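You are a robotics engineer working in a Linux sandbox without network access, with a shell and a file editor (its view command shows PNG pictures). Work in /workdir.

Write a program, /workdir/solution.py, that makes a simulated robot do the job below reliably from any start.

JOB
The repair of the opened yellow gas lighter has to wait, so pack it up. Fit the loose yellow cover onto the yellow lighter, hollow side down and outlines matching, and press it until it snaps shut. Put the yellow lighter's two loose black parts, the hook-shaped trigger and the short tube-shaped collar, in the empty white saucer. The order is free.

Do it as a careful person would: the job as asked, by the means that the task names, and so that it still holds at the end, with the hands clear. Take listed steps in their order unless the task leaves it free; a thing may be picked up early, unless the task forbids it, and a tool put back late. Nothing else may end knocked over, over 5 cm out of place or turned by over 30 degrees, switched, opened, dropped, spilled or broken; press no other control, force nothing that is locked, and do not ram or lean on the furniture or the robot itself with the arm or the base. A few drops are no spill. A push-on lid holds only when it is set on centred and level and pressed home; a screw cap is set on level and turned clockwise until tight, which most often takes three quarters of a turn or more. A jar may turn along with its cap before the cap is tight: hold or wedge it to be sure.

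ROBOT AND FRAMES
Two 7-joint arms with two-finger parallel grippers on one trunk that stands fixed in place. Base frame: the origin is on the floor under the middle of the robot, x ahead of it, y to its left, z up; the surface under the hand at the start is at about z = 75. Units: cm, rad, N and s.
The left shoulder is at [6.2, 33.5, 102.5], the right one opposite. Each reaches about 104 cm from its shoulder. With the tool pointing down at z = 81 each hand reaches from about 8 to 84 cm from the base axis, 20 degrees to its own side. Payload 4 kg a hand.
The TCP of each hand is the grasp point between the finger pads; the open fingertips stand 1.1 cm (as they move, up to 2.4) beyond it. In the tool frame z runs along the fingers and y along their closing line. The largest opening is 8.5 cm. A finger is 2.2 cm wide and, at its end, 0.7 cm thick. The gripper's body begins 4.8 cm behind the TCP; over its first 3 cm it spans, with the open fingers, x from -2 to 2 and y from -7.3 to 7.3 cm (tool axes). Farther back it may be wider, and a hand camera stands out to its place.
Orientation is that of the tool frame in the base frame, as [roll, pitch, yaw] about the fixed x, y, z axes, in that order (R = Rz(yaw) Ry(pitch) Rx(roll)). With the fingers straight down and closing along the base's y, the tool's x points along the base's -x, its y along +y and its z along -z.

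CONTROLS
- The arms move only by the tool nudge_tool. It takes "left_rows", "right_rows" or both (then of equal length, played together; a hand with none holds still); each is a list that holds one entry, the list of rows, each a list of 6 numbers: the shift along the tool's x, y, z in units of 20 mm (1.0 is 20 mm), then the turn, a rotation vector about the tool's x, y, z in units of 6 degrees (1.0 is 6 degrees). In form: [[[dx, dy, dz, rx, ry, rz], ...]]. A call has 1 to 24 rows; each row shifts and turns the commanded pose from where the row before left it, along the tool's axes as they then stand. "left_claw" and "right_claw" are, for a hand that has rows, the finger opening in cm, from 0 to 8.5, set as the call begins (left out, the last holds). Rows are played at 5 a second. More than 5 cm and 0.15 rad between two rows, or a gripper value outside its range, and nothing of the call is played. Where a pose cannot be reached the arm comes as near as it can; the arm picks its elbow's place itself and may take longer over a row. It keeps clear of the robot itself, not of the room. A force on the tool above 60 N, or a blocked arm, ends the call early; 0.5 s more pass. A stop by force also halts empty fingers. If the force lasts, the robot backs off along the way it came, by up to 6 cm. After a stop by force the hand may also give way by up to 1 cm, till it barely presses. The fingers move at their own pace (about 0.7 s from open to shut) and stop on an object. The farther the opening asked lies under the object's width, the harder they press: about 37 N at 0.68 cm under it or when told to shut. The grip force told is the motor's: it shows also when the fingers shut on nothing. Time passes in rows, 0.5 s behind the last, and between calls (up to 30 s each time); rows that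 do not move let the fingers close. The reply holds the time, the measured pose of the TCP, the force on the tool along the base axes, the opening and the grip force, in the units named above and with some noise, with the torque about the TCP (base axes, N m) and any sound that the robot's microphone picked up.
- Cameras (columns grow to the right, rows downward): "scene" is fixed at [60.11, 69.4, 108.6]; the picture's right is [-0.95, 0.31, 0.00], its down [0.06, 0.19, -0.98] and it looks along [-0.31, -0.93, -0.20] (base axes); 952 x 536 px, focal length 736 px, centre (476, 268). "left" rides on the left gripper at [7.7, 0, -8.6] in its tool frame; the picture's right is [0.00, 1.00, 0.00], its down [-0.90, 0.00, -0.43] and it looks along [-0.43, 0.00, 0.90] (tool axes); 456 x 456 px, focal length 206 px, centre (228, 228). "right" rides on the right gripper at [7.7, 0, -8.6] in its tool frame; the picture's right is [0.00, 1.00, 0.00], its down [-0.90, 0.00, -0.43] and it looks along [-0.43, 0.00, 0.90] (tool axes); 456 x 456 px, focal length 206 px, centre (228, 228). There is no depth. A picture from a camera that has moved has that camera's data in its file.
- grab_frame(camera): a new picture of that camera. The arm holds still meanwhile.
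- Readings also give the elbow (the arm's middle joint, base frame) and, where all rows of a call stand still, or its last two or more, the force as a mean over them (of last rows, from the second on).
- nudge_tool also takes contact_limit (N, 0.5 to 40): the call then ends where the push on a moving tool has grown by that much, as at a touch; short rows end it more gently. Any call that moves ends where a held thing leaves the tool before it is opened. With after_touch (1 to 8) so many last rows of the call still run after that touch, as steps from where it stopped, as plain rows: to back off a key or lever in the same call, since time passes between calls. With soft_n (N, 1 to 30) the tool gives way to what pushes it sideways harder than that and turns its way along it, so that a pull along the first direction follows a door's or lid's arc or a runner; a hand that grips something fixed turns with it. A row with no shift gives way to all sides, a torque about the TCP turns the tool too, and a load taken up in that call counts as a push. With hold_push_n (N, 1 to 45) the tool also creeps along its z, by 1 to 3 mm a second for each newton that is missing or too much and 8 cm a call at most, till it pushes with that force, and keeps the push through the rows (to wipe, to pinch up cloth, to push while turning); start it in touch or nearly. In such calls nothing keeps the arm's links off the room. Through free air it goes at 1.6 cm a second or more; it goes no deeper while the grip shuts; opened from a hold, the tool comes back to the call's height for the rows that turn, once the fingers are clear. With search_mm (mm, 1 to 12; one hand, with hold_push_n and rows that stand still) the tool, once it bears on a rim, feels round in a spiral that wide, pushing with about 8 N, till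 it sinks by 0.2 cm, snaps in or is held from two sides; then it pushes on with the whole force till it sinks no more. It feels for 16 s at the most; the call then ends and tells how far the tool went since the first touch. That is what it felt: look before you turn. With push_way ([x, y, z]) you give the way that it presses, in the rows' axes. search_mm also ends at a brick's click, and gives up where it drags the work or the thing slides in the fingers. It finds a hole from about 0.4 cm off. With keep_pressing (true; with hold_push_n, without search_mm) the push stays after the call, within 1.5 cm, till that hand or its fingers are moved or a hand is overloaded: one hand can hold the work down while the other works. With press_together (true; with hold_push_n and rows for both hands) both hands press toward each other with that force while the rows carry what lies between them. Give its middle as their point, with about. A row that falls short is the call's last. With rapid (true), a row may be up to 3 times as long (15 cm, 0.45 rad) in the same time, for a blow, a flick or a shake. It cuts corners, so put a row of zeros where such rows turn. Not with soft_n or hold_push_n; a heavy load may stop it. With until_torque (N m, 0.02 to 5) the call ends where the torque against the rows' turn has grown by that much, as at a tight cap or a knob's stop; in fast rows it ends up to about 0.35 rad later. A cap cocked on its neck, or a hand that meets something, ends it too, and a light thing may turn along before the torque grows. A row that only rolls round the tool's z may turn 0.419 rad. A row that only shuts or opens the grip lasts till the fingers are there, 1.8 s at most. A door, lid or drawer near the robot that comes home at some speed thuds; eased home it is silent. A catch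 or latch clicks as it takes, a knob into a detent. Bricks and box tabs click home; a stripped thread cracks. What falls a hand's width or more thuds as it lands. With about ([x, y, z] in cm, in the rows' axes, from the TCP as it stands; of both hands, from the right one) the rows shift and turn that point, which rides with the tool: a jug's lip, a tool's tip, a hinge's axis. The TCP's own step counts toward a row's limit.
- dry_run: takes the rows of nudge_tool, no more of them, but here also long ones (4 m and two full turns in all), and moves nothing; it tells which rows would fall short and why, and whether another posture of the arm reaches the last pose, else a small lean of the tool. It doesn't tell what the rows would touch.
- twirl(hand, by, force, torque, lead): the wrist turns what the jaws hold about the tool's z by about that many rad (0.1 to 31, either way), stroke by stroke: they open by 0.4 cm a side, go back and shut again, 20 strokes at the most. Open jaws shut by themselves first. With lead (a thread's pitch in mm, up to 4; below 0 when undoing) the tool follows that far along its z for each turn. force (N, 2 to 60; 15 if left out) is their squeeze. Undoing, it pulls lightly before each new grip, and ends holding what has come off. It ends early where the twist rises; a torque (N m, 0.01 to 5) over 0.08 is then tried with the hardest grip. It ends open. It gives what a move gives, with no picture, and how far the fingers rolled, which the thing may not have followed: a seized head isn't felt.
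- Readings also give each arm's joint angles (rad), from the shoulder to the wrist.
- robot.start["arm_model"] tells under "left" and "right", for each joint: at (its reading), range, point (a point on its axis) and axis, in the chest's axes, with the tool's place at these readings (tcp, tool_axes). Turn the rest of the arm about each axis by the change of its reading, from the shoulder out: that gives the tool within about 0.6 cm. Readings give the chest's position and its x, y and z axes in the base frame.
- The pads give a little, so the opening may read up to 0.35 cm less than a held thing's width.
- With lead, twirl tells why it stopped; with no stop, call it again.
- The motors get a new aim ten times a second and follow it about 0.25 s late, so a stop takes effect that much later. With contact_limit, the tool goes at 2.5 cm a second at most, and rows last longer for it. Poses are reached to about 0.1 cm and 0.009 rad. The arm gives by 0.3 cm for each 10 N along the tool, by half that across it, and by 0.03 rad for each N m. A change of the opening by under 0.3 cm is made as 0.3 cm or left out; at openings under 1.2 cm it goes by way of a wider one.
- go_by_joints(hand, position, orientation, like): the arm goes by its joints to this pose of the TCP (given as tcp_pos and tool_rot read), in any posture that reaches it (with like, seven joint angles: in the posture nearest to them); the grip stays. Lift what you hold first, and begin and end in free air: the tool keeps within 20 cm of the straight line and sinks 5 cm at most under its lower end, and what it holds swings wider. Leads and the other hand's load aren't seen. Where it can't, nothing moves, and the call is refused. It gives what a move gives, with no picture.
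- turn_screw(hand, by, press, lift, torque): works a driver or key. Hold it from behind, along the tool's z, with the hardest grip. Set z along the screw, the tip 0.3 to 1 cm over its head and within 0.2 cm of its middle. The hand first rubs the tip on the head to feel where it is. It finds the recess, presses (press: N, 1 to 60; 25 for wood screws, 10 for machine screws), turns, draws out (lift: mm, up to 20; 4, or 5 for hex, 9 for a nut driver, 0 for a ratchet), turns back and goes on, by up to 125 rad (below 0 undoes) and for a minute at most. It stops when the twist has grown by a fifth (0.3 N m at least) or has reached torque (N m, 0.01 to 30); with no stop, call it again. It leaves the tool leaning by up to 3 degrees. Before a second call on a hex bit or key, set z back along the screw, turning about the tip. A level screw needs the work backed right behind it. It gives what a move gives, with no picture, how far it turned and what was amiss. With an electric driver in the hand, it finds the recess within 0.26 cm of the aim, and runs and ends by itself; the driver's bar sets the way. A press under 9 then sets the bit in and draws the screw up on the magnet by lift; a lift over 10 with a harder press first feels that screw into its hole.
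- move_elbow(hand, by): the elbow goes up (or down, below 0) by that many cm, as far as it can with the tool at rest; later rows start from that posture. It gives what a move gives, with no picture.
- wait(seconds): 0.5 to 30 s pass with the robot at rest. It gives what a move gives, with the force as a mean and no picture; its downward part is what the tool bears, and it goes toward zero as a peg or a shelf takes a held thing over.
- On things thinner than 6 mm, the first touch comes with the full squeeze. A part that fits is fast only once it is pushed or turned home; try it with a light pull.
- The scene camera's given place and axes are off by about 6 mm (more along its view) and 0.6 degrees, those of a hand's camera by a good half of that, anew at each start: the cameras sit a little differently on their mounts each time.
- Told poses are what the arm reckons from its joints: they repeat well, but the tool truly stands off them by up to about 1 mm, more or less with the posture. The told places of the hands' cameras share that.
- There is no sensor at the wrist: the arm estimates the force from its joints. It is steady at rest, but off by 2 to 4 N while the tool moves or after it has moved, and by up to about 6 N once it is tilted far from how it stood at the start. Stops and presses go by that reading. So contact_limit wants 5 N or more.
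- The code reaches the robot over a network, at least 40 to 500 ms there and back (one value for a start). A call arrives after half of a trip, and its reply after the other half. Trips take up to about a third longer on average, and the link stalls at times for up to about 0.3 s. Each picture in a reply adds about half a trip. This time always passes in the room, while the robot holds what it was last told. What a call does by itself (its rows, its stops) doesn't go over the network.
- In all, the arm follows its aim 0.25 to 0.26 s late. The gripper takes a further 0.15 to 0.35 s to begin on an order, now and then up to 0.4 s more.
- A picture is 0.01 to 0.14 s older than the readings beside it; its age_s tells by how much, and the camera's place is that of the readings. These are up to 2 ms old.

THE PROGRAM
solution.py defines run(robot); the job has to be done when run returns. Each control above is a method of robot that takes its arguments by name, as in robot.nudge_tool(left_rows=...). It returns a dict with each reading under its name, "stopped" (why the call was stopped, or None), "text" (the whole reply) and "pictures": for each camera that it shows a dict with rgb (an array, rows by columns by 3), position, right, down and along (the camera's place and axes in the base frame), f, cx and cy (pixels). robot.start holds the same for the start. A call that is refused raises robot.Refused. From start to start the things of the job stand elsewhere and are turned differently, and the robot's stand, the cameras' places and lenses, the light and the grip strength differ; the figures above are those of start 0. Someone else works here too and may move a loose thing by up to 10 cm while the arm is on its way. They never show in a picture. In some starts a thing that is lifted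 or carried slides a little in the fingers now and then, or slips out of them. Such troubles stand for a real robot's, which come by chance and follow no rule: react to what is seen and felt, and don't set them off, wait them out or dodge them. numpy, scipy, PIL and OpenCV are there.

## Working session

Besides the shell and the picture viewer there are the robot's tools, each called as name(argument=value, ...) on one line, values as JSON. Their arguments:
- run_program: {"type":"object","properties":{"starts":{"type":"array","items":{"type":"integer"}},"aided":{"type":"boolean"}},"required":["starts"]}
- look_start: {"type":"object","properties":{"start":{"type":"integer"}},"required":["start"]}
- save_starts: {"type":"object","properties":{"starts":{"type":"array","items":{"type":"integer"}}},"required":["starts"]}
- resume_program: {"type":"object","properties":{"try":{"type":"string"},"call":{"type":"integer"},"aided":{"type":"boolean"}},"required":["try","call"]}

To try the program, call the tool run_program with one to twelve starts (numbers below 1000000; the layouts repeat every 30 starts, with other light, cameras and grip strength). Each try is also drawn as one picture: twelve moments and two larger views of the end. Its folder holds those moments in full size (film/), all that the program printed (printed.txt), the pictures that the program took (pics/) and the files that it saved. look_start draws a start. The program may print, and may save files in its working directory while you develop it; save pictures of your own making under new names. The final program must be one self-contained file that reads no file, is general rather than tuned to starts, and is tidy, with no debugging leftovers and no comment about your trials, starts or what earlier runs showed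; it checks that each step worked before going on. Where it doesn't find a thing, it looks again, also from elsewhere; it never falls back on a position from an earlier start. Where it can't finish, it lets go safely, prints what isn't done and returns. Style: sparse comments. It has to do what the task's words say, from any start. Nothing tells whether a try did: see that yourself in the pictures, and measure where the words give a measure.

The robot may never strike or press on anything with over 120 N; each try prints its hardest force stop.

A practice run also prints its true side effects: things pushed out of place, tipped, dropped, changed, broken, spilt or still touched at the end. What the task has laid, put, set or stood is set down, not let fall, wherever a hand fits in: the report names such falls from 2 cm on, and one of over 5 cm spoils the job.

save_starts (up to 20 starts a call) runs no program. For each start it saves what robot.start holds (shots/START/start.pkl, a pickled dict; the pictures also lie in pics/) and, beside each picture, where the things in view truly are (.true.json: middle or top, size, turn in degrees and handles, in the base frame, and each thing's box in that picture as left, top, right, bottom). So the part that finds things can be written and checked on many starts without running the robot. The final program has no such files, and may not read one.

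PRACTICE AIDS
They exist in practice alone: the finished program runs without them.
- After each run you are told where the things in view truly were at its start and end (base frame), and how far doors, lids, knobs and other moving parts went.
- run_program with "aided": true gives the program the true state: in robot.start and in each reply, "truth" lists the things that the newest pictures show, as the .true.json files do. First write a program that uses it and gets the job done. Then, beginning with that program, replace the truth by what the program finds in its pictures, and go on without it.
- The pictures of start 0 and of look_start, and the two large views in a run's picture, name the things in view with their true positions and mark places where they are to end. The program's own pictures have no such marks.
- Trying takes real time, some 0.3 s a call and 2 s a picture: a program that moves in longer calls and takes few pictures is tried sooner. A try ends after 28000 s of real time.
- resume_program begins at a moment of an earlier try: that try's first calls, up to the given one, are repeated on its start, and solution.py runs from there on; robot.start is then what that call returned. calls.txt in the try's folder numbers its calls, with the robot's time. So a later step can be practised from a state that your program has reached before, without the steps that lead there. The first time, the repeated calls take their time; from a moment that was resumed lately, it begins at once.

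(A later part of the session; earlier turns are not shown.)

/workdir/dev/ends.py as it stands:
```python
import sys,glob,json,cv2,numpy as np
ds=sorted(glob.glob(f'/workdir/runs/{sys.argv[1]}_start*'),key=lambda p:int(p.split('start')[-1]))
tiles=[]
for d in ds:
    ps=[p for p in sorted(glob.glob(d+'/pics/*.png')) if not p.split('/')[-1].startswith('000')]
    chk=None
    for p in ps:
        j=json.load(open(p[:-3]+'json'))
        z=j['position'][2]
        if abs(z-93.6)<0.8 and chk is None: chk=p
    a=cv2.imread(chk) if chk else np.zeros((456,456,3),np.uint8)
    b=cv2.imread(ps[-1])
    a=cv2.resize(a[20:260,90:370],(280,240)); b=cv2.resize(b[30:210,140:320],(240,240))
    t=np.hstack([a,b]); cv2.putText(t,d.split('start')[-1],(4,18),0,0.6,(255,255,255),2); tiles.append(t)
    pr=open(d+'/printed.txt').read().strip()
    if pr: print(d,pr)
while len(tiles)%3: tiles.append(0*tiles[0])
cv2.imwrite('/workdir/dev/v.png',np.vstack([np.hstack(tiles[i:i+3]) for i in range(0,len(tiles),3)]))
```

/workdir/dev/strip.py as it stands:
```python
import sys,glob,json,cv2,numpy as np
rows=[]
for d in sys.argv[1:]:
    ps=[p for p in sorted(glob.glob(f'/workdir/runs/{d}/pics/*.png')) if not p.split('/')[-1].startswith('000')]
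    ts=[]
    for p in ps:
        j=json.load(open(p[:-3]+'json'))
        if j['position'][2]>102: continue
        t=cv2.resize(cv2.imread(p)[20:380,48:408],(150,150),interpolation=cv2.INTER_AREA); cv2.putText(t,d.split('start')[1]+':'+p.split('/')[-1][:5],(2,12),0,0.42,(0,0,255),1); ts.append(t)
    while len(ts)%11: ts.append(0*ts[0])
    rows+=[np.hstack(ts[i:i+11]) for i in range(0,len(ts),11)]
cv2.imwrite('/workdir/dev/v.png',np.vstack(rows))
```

View /workdir/dev/v035.png

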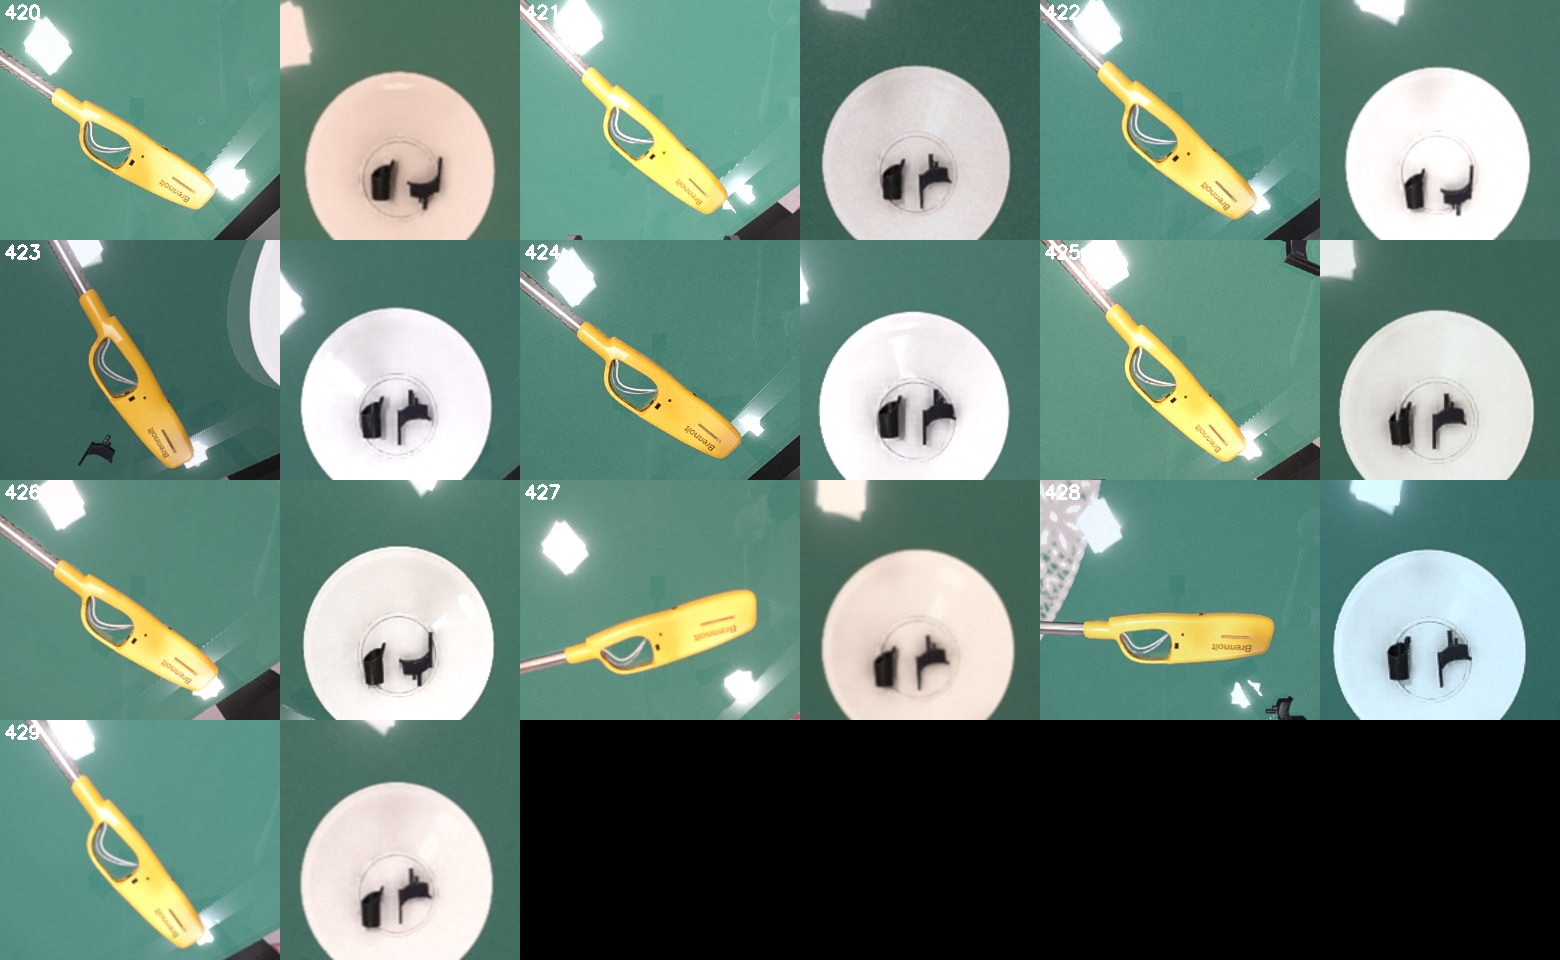

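View /workdir/dev/v.png

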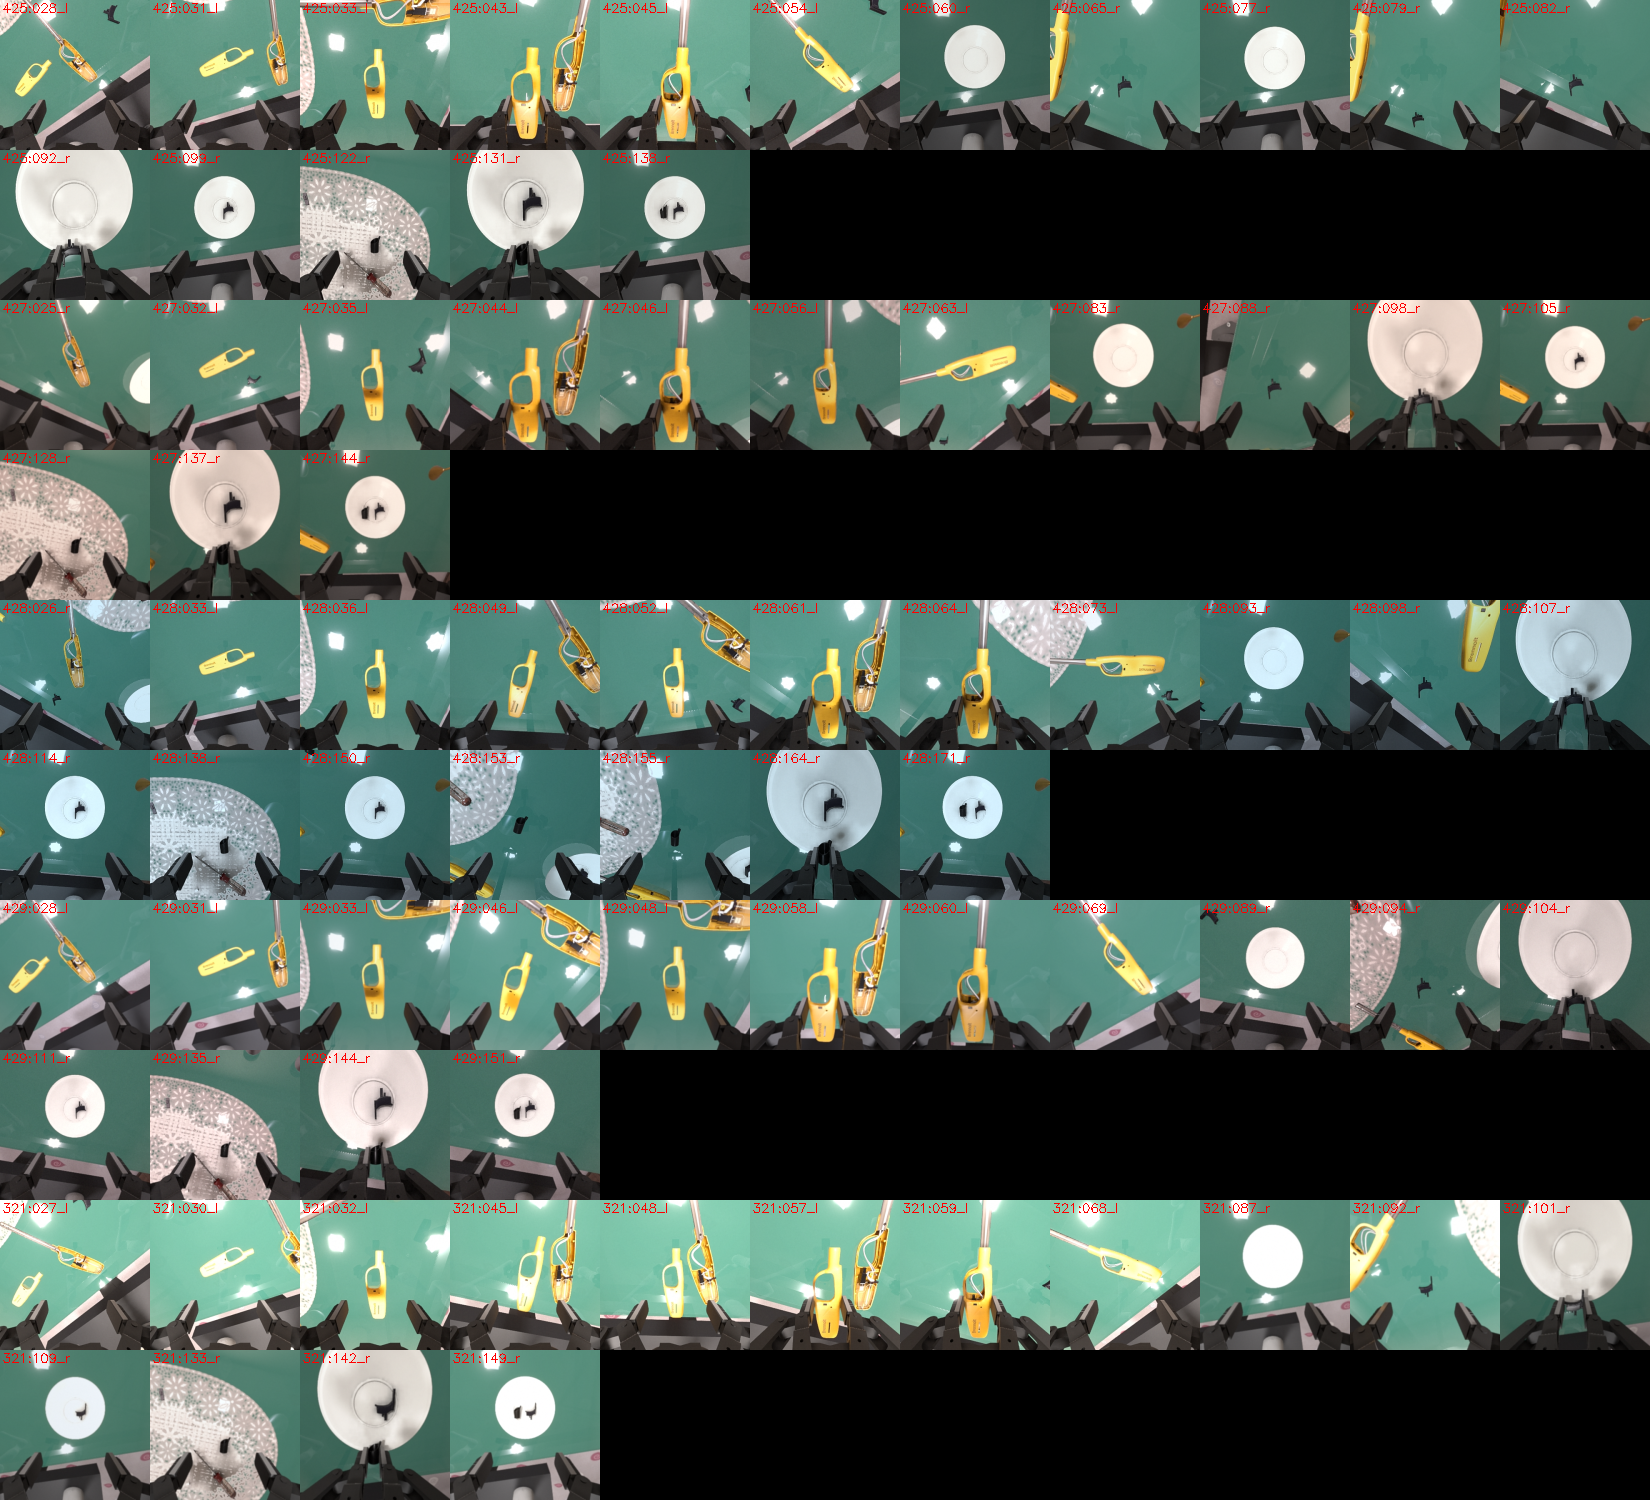

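run_program(starts=[430,431,432,433,434,435,436,437,438,439])

```text
start 430: the program ran to its end; ended at 205 s after 102 calls; force stops 0; side effects: none; picture: runs/036_start430/film.png
truly, at the start (base frame, cm): gas lighter middle [38.1, 15.5, 75.7], turned 0.0 degrees; lighter trigger middle [38.6, 1.0, 75.4], turned -133.0 degrees; parts saucer middle [37.1, -29.2, 76.0], turned 34.0 degrees; lighter collar middle [69.0, 3.4, 75.9], turned -174.0 degrees; tape roll middle [62.2, 39.5, 76.3], turned -70.0 degrees; small screwdriver middle [62.5, 4.3, 75.8], turned 51.0 degrees; lighter cover middle [37.5, 28.7, 75.5], turned -90.0 degrees; lace mat middle [65.0, 15.0, 75.0], its own corners [[52.6, 32.3, 75.0], [52.6, -2.4, 75.0], [77.4, -2.4, 75.0], [77.4, 32.3, 75.0]], 100% lying open; nozzle insulator middle [58.7, 9.5, 75.4], turned -62.0 degrees; ignition wire middle [35.5, 15.8, 76.1]; gas hose middle [34.8, 15.5, 75.6]; yellow lighter igniter button middle [32.7, 16.1, 75.9], slid to -0.0 (shut 0.0, open 0.4); can cap middle [75.0, -38.0, 91.1], turned 110.0 degrees; yellow lighter gas lever middle [31.6, 15.1, 76.1], slid to -0.0 (shut 0.0, open 0.4); tweezers middle [55.5, 52.6, 75.4], turned -8.0 degrees; tweezer arm middle [55.0, 53.1, 75.4], turned to -0.0 degrees (shut 0.0, open 4.0)
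truly, at the end (base frame, cm): gas lighter middle [38.2, 15.4, 75.7], turned 0.0 degrees; lighter trigger middle [36.6, -31.9, 76.0], turned -92.0 degrees; parts saucer middle [37.1, -29.9, 76.0], turned 36.0 degrees; lighter collar middle [36.1, -29.3, 76.3], turned -164.0 degrees; candle snuffer middle [53.6, -46.7, 76.6], turned -78.0 degrees; sponge middle [63.0, -51.0, 76.6]; tape roll middle [62.2, 39.5, 76.3], turned -70.0 degrees; lighter cover middle [32.5, 15.4, 76.4], turned 0.0 degrees
truly, parts that move: yellow lighter igniter button slides from 0 (shut) to 4 (open) mm: -0 at the start, -0 to -0 on the way, -0 at the end; yellow lighter gas lever slides from 0 (shut) to 4 (open) mm: -0 at the start, -0 to -0 on the way, -0 at the end; tweezer arm turns from 0 (shut) to 4 (open) degrees: -0 at the start, -0 to -0 on the way, -0 at the end; yellow lighter flame lever turns from -14 (shut) to 14 (open) degrees: 0 at the start, 0 to 0 on the way, 0 at the end

start 431: the program ran to its end; ended at 435 s after 226 calls; force stops 0; side effects: none; picture: runs/036_start431/film.png
truly, at the start (base frame, cm): gas lighter middle [43.1, 10.5, 75.7], turned 0.0 degrees; lighter trigger middle [36.3, -3.8, 75.4], turned -167.0 degrees; parts saucer middle [42.0, -27.3, 76.0], turned 22.0 degrees; lighter collar middle [74.0, -1.6, 75.9], turned -174.0 degrees; lighter cover middle [42.5, 23.7, 75.5], turned -90.0 degrees; ignition wire middle [40.5, 10.8, 76.1]; gas hose middle [39.8, 10.5, 75.6]; yellow lighter igniter button middle [37.7, 11.1, 75.9], slid to -0.0 (shut 0.0, open 0.4); yellow lighter gas lever middle [36.6, 10.1, 76.1], slid to -0.0 (shut 0.0, open 0.4); yellow lighter flame lever middle [35.7, 8.8, 75.9], turned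 to 0.0 degrees (shut -14.0, open 14.0); tape roll middle [67.2, 34.5, 76.3], turned -70.0 degrees; tweezers middle [60.5, 47.6, 75.4], turned -8.0 degrees; small screwdriver middle [67.5, -0.7, 75.8], turned 51.0 degrees; tweezer arm middle [60.0, 48.1, 75.4], turned to -0.0 degrees (shut 0.0, open 4.0); nozzle insulator middle [63.7, 4.5, 75.4], turned -62.0 degrees; lace mat middle [70.0, 10.0, 75.0], its own corners [[57.6, 27.3, 75.0], [57.6, -7.4, 75.0], [82.4, -7.4, 75.0], [82.4, 27.3, 75.0]], 100% lying open
truly, at the end (base frame, cm): gas lighter middle [43.0, 6.3, 75.7], turned -12.0 degrees; lighter trigger middle [42.7, -28.9, 76.0], turned 87.0 degrees; parts saucer middle [42.0, -27.5, 76.0], turned 22.0 degrees; lighter collar middle [41.7, -25.5, 76.4], turned -171.0 degrees; tweezers middle [60.5, 47.6, 75.4], turned -8.0 degrees; pliers middle [59.8, 56.2, 75.8], turned -22.0 degrees; tweezer arm middle [60.0, 48.1, 75.4], turned to -0.0 degrees (shut 0.0, open 4.0)
truly, parts that move: yellow lighter igniter button slides from 0 (shut) to 4 (open) mm: -0 at the start, -0 to -0 on the way, -0 at the end; yellow lighter gas lever slides from 0 (shut) to 4 (open) mm: -0 at the start, -0 to -0 on the way, -0 at the end; yellow lighter flame lever turns from -14 (shut) to 14 (open) degrees: 0 at the start, 0 to 0 on the way, 0 at the end; tweezer arm turns from 0 (shut) to 4 (open) degrees: -0 at the start, -0 to -0 on the way, -0 at the end

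start 432: the program ran to its end; ended at 195 s after 103 calls; force stops 0; side effects: none; picture: runs/036_start432/film.png
truly, at the start (base frame, cm): gas lighter middle [43.1, 5.5, 75.7], turned 0.0 degrees; lighter trigger middle [47.5, -2.1, 75.4], turned -102.0 degrees; parts saucer middle [50.2, -28.3, 76.0], turned 4.0 degrees; lighter collar middle [74.0, -6.6, 75.9], turned -174.0 degrees; lighter cover middle [42.5, 18.7, 75.5], turned -90.0 degrees; ignition wire middle [40.5, 5.8, 76.1]; gas hose middle [39.8, 5.5, 75.6]; yellow lighter igniter button middle [37.7, 6.1, 75.9], slid to -0.0 (shut 0.0, open 0.4); yellow lighter gas lever middle [36.6, 5.1, 76.1], slid to -0.0 (shut 0.0, open 0.4); nozzle insulator middle [63.7, -0.5, 75.4], turned -62.0 degrees; yellow lighter flame lever middle [35.7, 3.8, 75.9], turned to 0.0 degrees (shut -14.0, open 14.0); tape roll middle [67.2, 29.5, 76.3], turned -70.0 degrees; lace mat middle [70.0, 5.0, 75.0], its own corners [[57.6, 22.3, 75.0], [57.6, -12.4, 75.0], [82.4, -12.4, 75.0], [82.4, 22.3, 75.0]], 100% lying open; small screwdriver middle [67.5, -5.7, 75.8], turned 51.0 degrees; tweezers middle [60.5, 42.6, 75.4], turned -8.0 degrees; tweezer arm middle [60.0, 43.1, 75.4], turned to -0.0 degrees (shut 0.0, open 4.0)
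truly, at the end (base frame, cm): gas lighter middle [43.1, 5.4, 75.7], turned -1.0 degrees; lighter trigger middle [49.6, -30.8, 76.0], turned -93.0 degrees; parts saucer middle [50.2, -28.8, 76.0], turned 5.0 degrees; lighter collar middle [49.3, -28.0, 76.3], turned -171.0 degrees; pliers middle [59.8, 51.2, 75.8], turned -22.0 degrees; tweezers middle [60.5, 42.6, 75.4], turned -8.0 degrees; tweezer arm middle [60.0, 43.1, 75.4], turned to -0.0 degrees (shut 0.0, open 4.0)
truly, parts that move: yellow lighter igniter button slides from 0 (shut) to 4 (open) mm: -0 at the start, -0 to -0 on the way, -0 at the end; yellow lighter gas lever slides from 0 (shut) to 4 (open) mm: -0 at the start, -0 to -0 on the way, -0 at the end; yellow lighter flame lever turns from -14 (shut) to 14 (open) degrees: 0 at the start, 0 to 0 on the way, 0 at the end; tweezer arm turns from 0 (shut) to 4 (open) degrees: -0 at the start, -0 to -0 on the way, -0 at the end

start 433: the program ran to its end; ended at 177 s after 102 calls; force stops 0; side effects: none; picture: runs/036_start433/film.png
truly, at the start (base frame, cm): gas lighter middle [43.1, 10.5, 75.7], turned 0.0 degrees; lighter trigger middle [31.0, -8.3, 75.4], turned -151.0 degrees; parts saucer middle [42.8, -25.7, 76.0], turned -51.0 degrees; lighter collar middle [74.0, -1.6, 75.9], turned -174.0 degrees; ignition wire middle [40.5, 10.8, 76.1]; lighter cover middle [42.5, 23.7, 75.5], turned -90.0 degrees; gas hose middle [39.8, 10.5, 75.6]; yellow lighter igniter button middle [37.7, 11.1, 75.9], slid to -0.0 (shut 0.0, open 0.4); yellow lighter gas lever middle [36.6, 10.1, 76.1], slid to -0.0 (shut 0.0, open 0.4); yellow lighter flame lever middle [35.7, 8.8, 75.9], turned to 0.0 degrees (shut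 -14.0, open 14.0); lace mat middle [70.0, 10.0, 75.0], its own corners [[57.6, 27.3, 75.0], [57.6, -7.4, 75.0], [82.4, -7.4, 75.0], [82.4, 27.3, 75.0]], 100% lying open; small screwdriver middle [67.5, -0.7, 75.8], turned 51.0 degrees; tape roll middle [67.2, 34.5, 76.3], turned -70.0 degrees; spare slide catch middle [81.0, 12.4, 75.3], turned 16.0 degrees; can cap middle [80.0, -43.0, 91.1], turned 110.0 degrees; tweezers middle [60.5, 47.6, 75.4], turned -8.0 degrees
truly, at the end (base frame, cm): gas lighter middle [43.1, 10.4, 75.7], turned 0.0 degrees; lighter trigger middle [42.2, -27.1, 76.0], turned 95.0 degrees; parts saucer middle [42.8, -25.7, 76.0], turned -51.0 degrees; lighter collar middle [41.2, -23.8, 76.4], turned -162.0 degrees; candle snuffer middle [58.6, -51.7, 76.6], turned -78.0 degrees; tweezers middle [60.5, 47.6, 75.4], turned -8.0 degrees; pliers middle [59.8, 56.2, 75.8], turned -22.0 degrees; tweezer arm middle [60.0, 48.1, 75.4], turned to -0.0 degrees (shut 0.0, open 4.0)
truly, parts that move: yellow lighter igniter button slides from 0 (shut) to 4 (open) mm: -0 at the start, -0 to -0 on the way, -0 at the end; yellow lighter gas lever slides from 0 (shut) to 4 (open) mm: -0 at the start, -0 to -0 on the way, -0 at the end; yellow lighter flame lever turns from -14 (shut) to 14 (open) degrees: 0 at the start, 0 to 0 on the way, 0 at the end; tweezer arm turns from 0 (shut) to 4 (open) degrees: -0 at the start, -0 to -0 on the way, -0 at the end

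start 434: the program ran to its end; ended at 265 s after 138 calls; force stops 0; side effects: none; picture: runs/036_start434/film.png
truly, at the start (base frame, cm): gas lighter middle [43.8, -8.5, 75.7], turned 2.0 degrees; lighter trigger middle [44.0, -15.5, 75.4], turned 177.0 degrees; parts saucer middle [37.7, -38.2, 76.0], turned 27.0 degrees; lighter collar middle [74.0, -16.6, 75.9], turned -174.0 degrees; lighter cover middle [42.5, 8.7, 75.5], turned -90.0 degrees; can cap middle [80.0, -58.0, 91.1], turned 110.0 degrees; ignition wire middle [41.2, -8.3, 76.1]; yellow lighter gas lever middle [37.3, -9.1, 76.1], slid to -0.0 (shut 0.0, open 0.4); yellow lighter flame lever middle [36.4, -10.4, 75.9], turned to 0.0 degrees (shut -14.0, open 14.0); butane can middle [80.0, -58.0, 82.8], turned 110.0 degrees; candle snuffer middle [58.6, -66.7, 76.6], turned -78.0 degrees; small screwdriver middle [67.5, -15.7, 75.8], turned 51.0 degrees; sponge middle [68.0, -71.0, 76.6]; nozzle insulator middle [63.7, -10.5, 75.4], turned -62.0 degrees; spare screw middle [66.5, 11.4, 75.2], turned -133.0 degrees; tape roll middle [67.2, 19.5, 76.3], turned -70.0 degrees
truly, at the end (base frame, cm): gas lighter middle [43.9, -8.5, 75.7], turned 1.0 degrees; lighter trigger middle [37.4, -39.8, 76.0], turned 73.0 degrees; parts saucer middle [37.7, -38.4, 76.0], turned 26.0 degrees; lighter collar middle [38.7, -36.7, 76.4], turned 169.0 degrees; pliers middle [59.8, 41.2, 75.8], turned -22.0 degrees; tweezers middle [60.5, 32.6, 75.4], turned -8.0 degrees; tweezer arm middle [60.0, 33.1, 75.4], turned to -0.0 degrees (shut 0.0, open 4.0); candle snuffer middle [58.6, -66.7, 76.6], turned -78.0 degrees
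truly, parts that move: yellow lighter gas lever slides from 0 (shut) to 4 (open) mm: -0 at the start, -0 to -0 on the way, -0 at the end; yellow lighter flame lever turns from -14 (shut) to 14 (open) degrees: 0 at the start, 0 to 0 on the way, 0 at the end; tweezer arm turns from 0 (shut) to 4 (open) degrees: -0 at the start, -0 to -0 on the way, -0 at the end; yellow lighter igniter button slides from 0 (shut) to 4 (open) mm: -0 at the start, -0 to -0 on the way, -0 at the end

start 435: the program ran to its end; ended at 233 s after 137 calls; force stops 0; side effects: none; picture: runs/036_start435/film.png
truly, at the start (base frame, cm): gas lighter middle [43.1, 20.5, 75.7], turned 0.0 degrees; lighter trigger middle [43.9, -9.7, 75.4], turned -12.0 degrees; parts saucer middle [39.2, -25.1, 76.0], turned -110.0 degrees; lighter collar middle [74.0, 8.4, 75.9], turned -174.0 degrees; ignition wire middle [40.5, 20.8, 76.1]; gas hose middle [39.8, 20.5, 75.6]; yellow lighter gas lever middle [36.6, 20.1, 76.1], slid to -0.0 (shut 0.0, open 0.4); lighter cover middle [42.5, 33.7, 75.5], turned -90.0 degrees; yellow lighter flame lever middle [35.7, 18.8, 75.9], turned to 0.0 degrees (shut -14.0, open 14.0); small screwdriver middle [67.5, 9.3, 75.8], turned 51.0 degrees; lace mat middle [70.0, 20.0, 75.0], its own corners [[57.6, 37.3, 75.0], [57.6, 2.7, 75.0], [82.4, 2.7, 75.0], [82.4, 37.3, 75.0]], 100% lying open; can cap middle [80.0, -33.0, 91.1], turned 110.0 degrees; tape roll middle [67.2, 44.5, 76.3], turned -70.0 degrees; spare slide catch middle [81.0, 22.4, 75.3], turned 16.0 degrees; candle snuffer middle [58.6, -41.6, 76.6], turned -78.0 degrees; tweezers middle [60.5, 57.6, 75.4], turned -8.0 degrees
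truly, at the end (base frame, cm): gas lighter middle [43.2, 20.5, 75.7], turned 0.0 degrees; lighter trigger middle [39.1, -26.8, 76.0], turned -87.0 degrees; parts saucer middle [39.2, -25.4, 76.0], turned -109.0 degrees; lighter collar middle [37.4, -24.6, 76.3], turned -164.0 degrees; candle snuffer middle [58.6, -41.6, 76.6], turned -78.0 degrees; lighter cover middle [37.5, 20.5, 76.4], turned 0.0 degrees; tweezers middle [60.5, 57.6, 75.4], turned -8.0 degrees; pliers middle [59.8, 66.3, 75.8], turned -22.0 degrees; tape roll middle [67.2, 44.5, 76.3], turned -70.0 degrees; sponge middle [68.0, -46.0, 76.6]
truly, parts that move: yellow lighter gas lever slides from 0 (shut) to 4 (open) mm: -0 at the start, -0 to -0 on the way, -0 at the end; yellow lighter flame lever turns from -14 (shut) to 14 (open) degrees: 0 at the start, 0 to 0 on the way, 0 at the end; tweezer arm turns from 0 (shut) to 4 (open) degrees: -0 at the start, -0 to -0 on the way, -0 at the end; yellow lighter igniter button slides from 0 (shut) to 4 (open) mm: -0 at the start, -0 to -0 on the way, -0 at the end

start 436: the program ran to its end; ended at 232 s after 123 calls; force stops 0; side effects: none; picture: runs/036_start436/film.png
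truly, at the start (base frame, cm): gas lighter middle [43.1, -4.5, 75.7], turned 0.0 degrees; lighter trigger middle [31.6, -10.6, 75.4], turned -72.0 degrees; parts saucer middle [38.5, -33.9, 76.0], turned -94.0 degrees; lighter collar middle [74.0, -16.6, 75.9], turned -174.0 degrees; lighter cover middle [42.5, 8.7, 75.5], turned -90.0 degrees; ignition wire middle [40.5, -4.2, 76.1]; gas hose middle [39.8, -4.5, 75.6]; yellow lighter gas lever middle [36.6, -4.9, 76.1], slid to -0.0 (shut 0.0, open 0.4); yellow lighter flame lever middle [35.7, -6.2, 75.9], turned to 0.0 degrees (shut -14.0, open 14.0); spare screw middle [66.5, 11.4, 75.2], turned -133.0 degrees; tape roll middle [67.2, 19.5, 76.3], turned -70.0 degrees; small screwdriver middle [67.5, -15.7, 75.8], turned 51.0 degrees; nozzle insulator middle [63.7, -10.5, 75.4], turned -62.0 degrees; lace mat middle [70.0, -5.0, 75.0], its own corners [[57.6, 12.3, 75.0], [57.6, -22.4, 75.0], [82.4, -22.4, 75.0], [82.4, 12.3, 75.0]], 100% lying open; tweezers middle [60.5, 32.6, 75.4], turned -8.0 degrees; tweezer arm middle [60.0, 33.1, 75.4], turned to -0.0 degrees (shut 0.0, open 4.0)
truly, at the end (base frame, cm): gas lighter middle [43.1, -4.6, 75.7], turned 0.0 degrees; lighter trigger middle [38.4, -36.3, 76.0], turned -105.0 degrees; parts saucer middle [38.4, -34.1, 76.0], turned -93.0 degrees; lighter collar middle [38.8, -33.0, 76.4], turned 178.0 degrees; pliers middle [59.8, 41.2, 75.8], turned -22.0 degrees; tweezers middle [60.5, 32.6, 75.4], turned -8.0 degrees; tweezer arm middle [60.0, 33.1, 75.4], turned to -0.0 degrees (shut 0.0, open 4.0); candle snuffer middle [58.6, -66.7, 76.6], turned -78.0 degrees
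truly, parts that move: yellow lighter gas lever slides from 0 (shut) to 4 (open) mm: -0 at the start, -0 to -0 on the way, -0 at the end; yellow lighter flame lever turns from -14 (shut) to 14 (open) degrees: 0 at the start, 0 to 0 on the way, 0 at the end; tweezer arm turns from 0 (shut) to 4 (open) degrees: -0 at the start, -0 to -0 on the way, -0 at the end; yellow lighter igniter button slides from 0 (shut) to 4 (open) mm: -0 at the start, -0 to -0 on the way, -0 at the end

start 437: the program ran to its end; ended at 187 s after 104 calls; force stops 0; side effects: none; picture: runs/036_start437/film.png
truly, at the start (base frame, cm): gas lighter middle [38.1, 15.5, 75.7], turned 0.0 degrees; lighter trigger middle [29.0, 5.4, 75.4], turned 126.0 degrees; parts saucer middle [30.6, -25.5, 76.0], turned 165.0 degrees; lighter collar middle [69.0, 3.4, 75.9], turned -174.0 degrees; lighter cover middle [37.5, 28.7, 75.5], turned -90.0 degrees; can cap middle [75.0, -38.0, 91.1], turned 110.0 degrees; small screwdriver middle [62.5, 4.3, 75.8], turned 51.0 degrees; ignition wire middle [35.5, 15.8, 76.1]; gas hose middle [34.8, 15.5, 75.6]; yellow lighter igniter button middle [32.7, 16.1, 75.9], slid to -0.0 (shut 0.0, open 0.4); tape roll middle [62.2, 39.5, 76.3], turned -70.0 degrees; yellow lighter gas lever middle [31.6, 15.1, 76.1], slid to -0.0 (shut 0.0, open 0.4); butane can middle [75.0, -38.0, 82.8], turned 110.0 degrees; yellow lighter flame lever middle [30.7, 13.8, 75.9], turned to 0.0 degrees (shut -14.0, open 14.0); nozzle insulator middle [58.7, 9.5, 75.4], turned -62.0 degrees; lace mat middle [65.0, 15.0, 75.0], its own corners [[52.6, 32.3, 75.0], [52.6, -2.4, 75.0], [77.4, -2.4, 75.0], [77.4, 32.3, 75.0]], 100% lying open
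truly, at the end (base frame, cm): gas lighter middle [38.2, 15.5, 75.7], turned 0.0 degrees; lighter trigger middle [31.1, -26.5, 76.0], turned 97.0 degrees; parts saucer middle [30.6, -25.5, 76.0], turned 165.0 degrees; lighter collar middle [29.5, -23.1, 76.4], turned -160.0 degrees; candle snuffer middle [53.6, -46.7, 76.6], turned -78.0 degrees; spray bottle trigger middle [69.7, -60.1, 97.5], turned to -0.0 degrees (shut 0.0, open 20.0); sponge middle [63.0, -51.0, 76.6]; tape roll middle [62.2, 39.5, 76.3], turned -70.0 degrees; ignition wire middle [35.5, 15.8, 76.1]; lighter cover middle [32.5, 15.5, 76.4], turned 0.0 degrees
truly, parts that move: yellow lighter igniter button slides from 0 (shut) to 4 (open) mm: -0 at the start, -0 to -0 on the way, -0 at the end; yellow lighter gas lever slides from 0 (shut) to 4 (open) mm: -0 at the start, -0 to -0 on the way, -0 at the end; yellow lighter flame lever turns from -14 (shut) to 14 (open) degrees: 0 at the start, 0 to 0 on the way, 0 at the end; spray bottle trigger turns from 0 (shut) to 20 (open) degrees: -0 at the start, -0 to -0 on the way, -0 at the end; tweezer arm turns from 0 (shut) to 4 (open) degrees: -0 at the start, -0 to -0 on the way, -0 at the end

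start 438: the program ran to its end; ended at 267 s after 149 calls; force stops 0; side effects: none; picture: runs/036_start438/film.png
truly, at the start (base frame, cm): gas lighter middle [38.1, 10.5, 75.7], turned 0.0 degrees; lighter trigger middle [41.4, 5.2, 75.4], turned 77.0 degrees; parts saucer middle [30.3, -27.7, 76.0], turned 176.0 degrees; lighter collar middle [69.0, -1.6, 75.9], turned -174.0 degrees; small screwdriver middle [62.5, -0.7, 75.8], turned 51.0 degrees; lighter cover middle [37.5, 23.7, 75.5], turned -90.0 degrees; tape roll middle [62.2, 34.5, 76.3], turned -70.0 degrees; nozzle insulator middle [58.7, 4.5, 75.4], turned -62.0 degrees; ignition wire middle [35.5, 10.8, 76.1]; gas hose middle [34.8, 10.5, 75.6]; yellow lighter igniter button middle [32.7, 11.1, 75.9], slid to -0.0 (shut 0.0, open 0.4); tweezers middle [55.5, 47.6, 75.4], turned -8.0 degrees; tweezer arm middle [55.0, 48.1, 75.4], turned to -0.0 degrees (shut 0.0, open 4.0); yellow lighter gas lever middle [31.6, 10.1, 76.1], slid to -0.0 (shut 0.0, open 0.4); yellow lighter flame lever middle [30.7, 8.8, 75.9], turned to 0.0 degrees (shut -14.0, open 14.0); lace mat middle [65.0, 10.0, 75.0], its own corners [[52.6, 27.3, 75.0], [52.6, -7.4, 75.0], [77.4, -7.4, 75.0], [77.4, 27.3, 75.0]], 100% lying open
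truly, at the end (base frame, cm): gas lighter middle [38.0, 10.4, 75.7], turned 0.0 degrees; lighter trigger middle [30.2, -29.1, 76.0], turned 93.0 degrees; parts saucer middle [30.3, -27.7, 76.0], turned 176.0 degrees; lighter collar middle [30.0, -25.7, 76.4], turned -166.0 degrees; candle snuffer middle [53.6, -51.7, 76.6], turned -78.0 degrees; tweezers middle [55.5, 47.6, 75.4], turned -8.0 degrees; pliers middle [54.8, 56.2, 75.8], turned -22.0 degrees; tweezer arm middle [55.0, 48.1, 75.4], turned to -0.0 degrees (shut 0.0, open 4.0); tape roll middle [62.2, 34.5, 76.3], turned -70.0 degrees
truly, parts that move: yellow lighter igniter button slides from 0 (shut) to 4 (open) mm: -0 at the start, -0 to -0 on the way, -0 at the end; tweezer arm turns from 0 (shut) to 4 (open) degrees: -0 at the start, -0 to -0 on the way, -0 at the end; yellow lighter gas lever slides from 0 (shut) to 4 (open) mm: -0 at the start, -0 to -0 on the way, -0 at the end; yellow lighter flame lever turns from -14 (shut) to 14 (open) degrees: 0 at the start, 0 to 0 on the way, 0 at the end

start 439: the program ran to its end; ended at 222 s after 120 calls; force stops 0; side effects: none; picture: runs/036_start439/film.png
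truly, at the start (base frame, cm): gas lighter middle [38.1, 10.5, 75.7], turned 0.0 degrees; lighter trigger middle [35.0, -1.6, 75.4], turned 79.0 degrees; parts saucer middle [35.8, -39.1, 76.0], turned 10.0 degrees; lighter collar middle [69.0, -1.6, 75.9], turned -174.0 degrees; small screwdriver middle [62.5, -0.7, 75.8], turned 51.0 degrees; ignition wire middle [35.5, 10.8, 76.1]; lighter cover middle [37.5, 23.7, 75.5], turned -90.0 degrees; can cap middle [75.0, -43.0, 91.1], turned 110.0 degrees; yellow lighter gas lever middle [31.6, 10.1, 76.1], slid to -0.0 (shut 0.0, open 0.4); yellow lighter flame lever middle [30.7, 8.8, 75.9], turned to 0.0 degrees (shut -14.0, open 14.0); butane can middle [75.0, -43.0, 82.8], turned 110.0 degrees; nozzle insulator middle [58.7, 4.5, 75.4], turned -62.0 degrees; candle snuffer middle [53.6, -51.7, 76.6], turned -78.0 degrees; lace mat middle [65.0, 10.0, 75.0], its own corners [[52.6, 27.3, 75.0], [52.6, -7.4, 75.0], [77.4, -7.4, 75.0], [77.4, 27.3, 75.0]], 100% lying open; tape roll middle [62.2, 34.5, 76.3], turned -70.0 degrees; sponge middle [63.0, -56.0, 76.6]
truly, at the end (base frame, cm): gas lighter middle [38.1, 10.4, 75.7], turned -1.0 degrees; lighter trigger middle [35.4, -40.2, 76.0], turned 68.0 degrees; parts saucer middle [35.8, -39.0, 76.0], turned 11.0 degrees; lighter collar middle [37.1, -36.8, 76.4], turned 169.0 degrees; candle snuffer middle [53.6, -51.7, 76.6], turned -78.0 degrees; tweezers middle [55.5, 47.6, 75.4], turned -8.0 degrees; tweezer arm middle [55.0, 48.1, 75.4], turned to -0.0 degrees (shut 0.0, open 4.0); sponge middle [63.0, -56.0, 76.6]; tape roll middle [62.2, 34.5, 76.3], turned -70.0 degrees; can cap middle [75.0, -43.0, 91.1], turned 110.0 degrees
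truly, parts that move: yellow lighter gas lever slides from 0 (shut) to 4 (open) mm: -0 at the start, -0 to -0 on the way, -0 at the end; yellow lighter flame lever turns from -14 (shut) to 14 (open) degrees: 0 at the start, 0 to 0 on the way, 0 at the end; tweezer arm turns from 0 (shut) to 4 (open) degrees: -0 at the start, -0 to -0 on the way, -0 at the end; yellow lighter igniter button slides from 0 (shut) to 4 (open) mm: -0 at the start, -0 to -0 on the way, -0 at the end
```

```bash
cd /workdir && python3 dev/ends.py 036; cp dev/v.png dev/v036.png; python3 dev/strip.py 036_start431 036_start434 036_start435 036_start438
```

```text
(no output)
```

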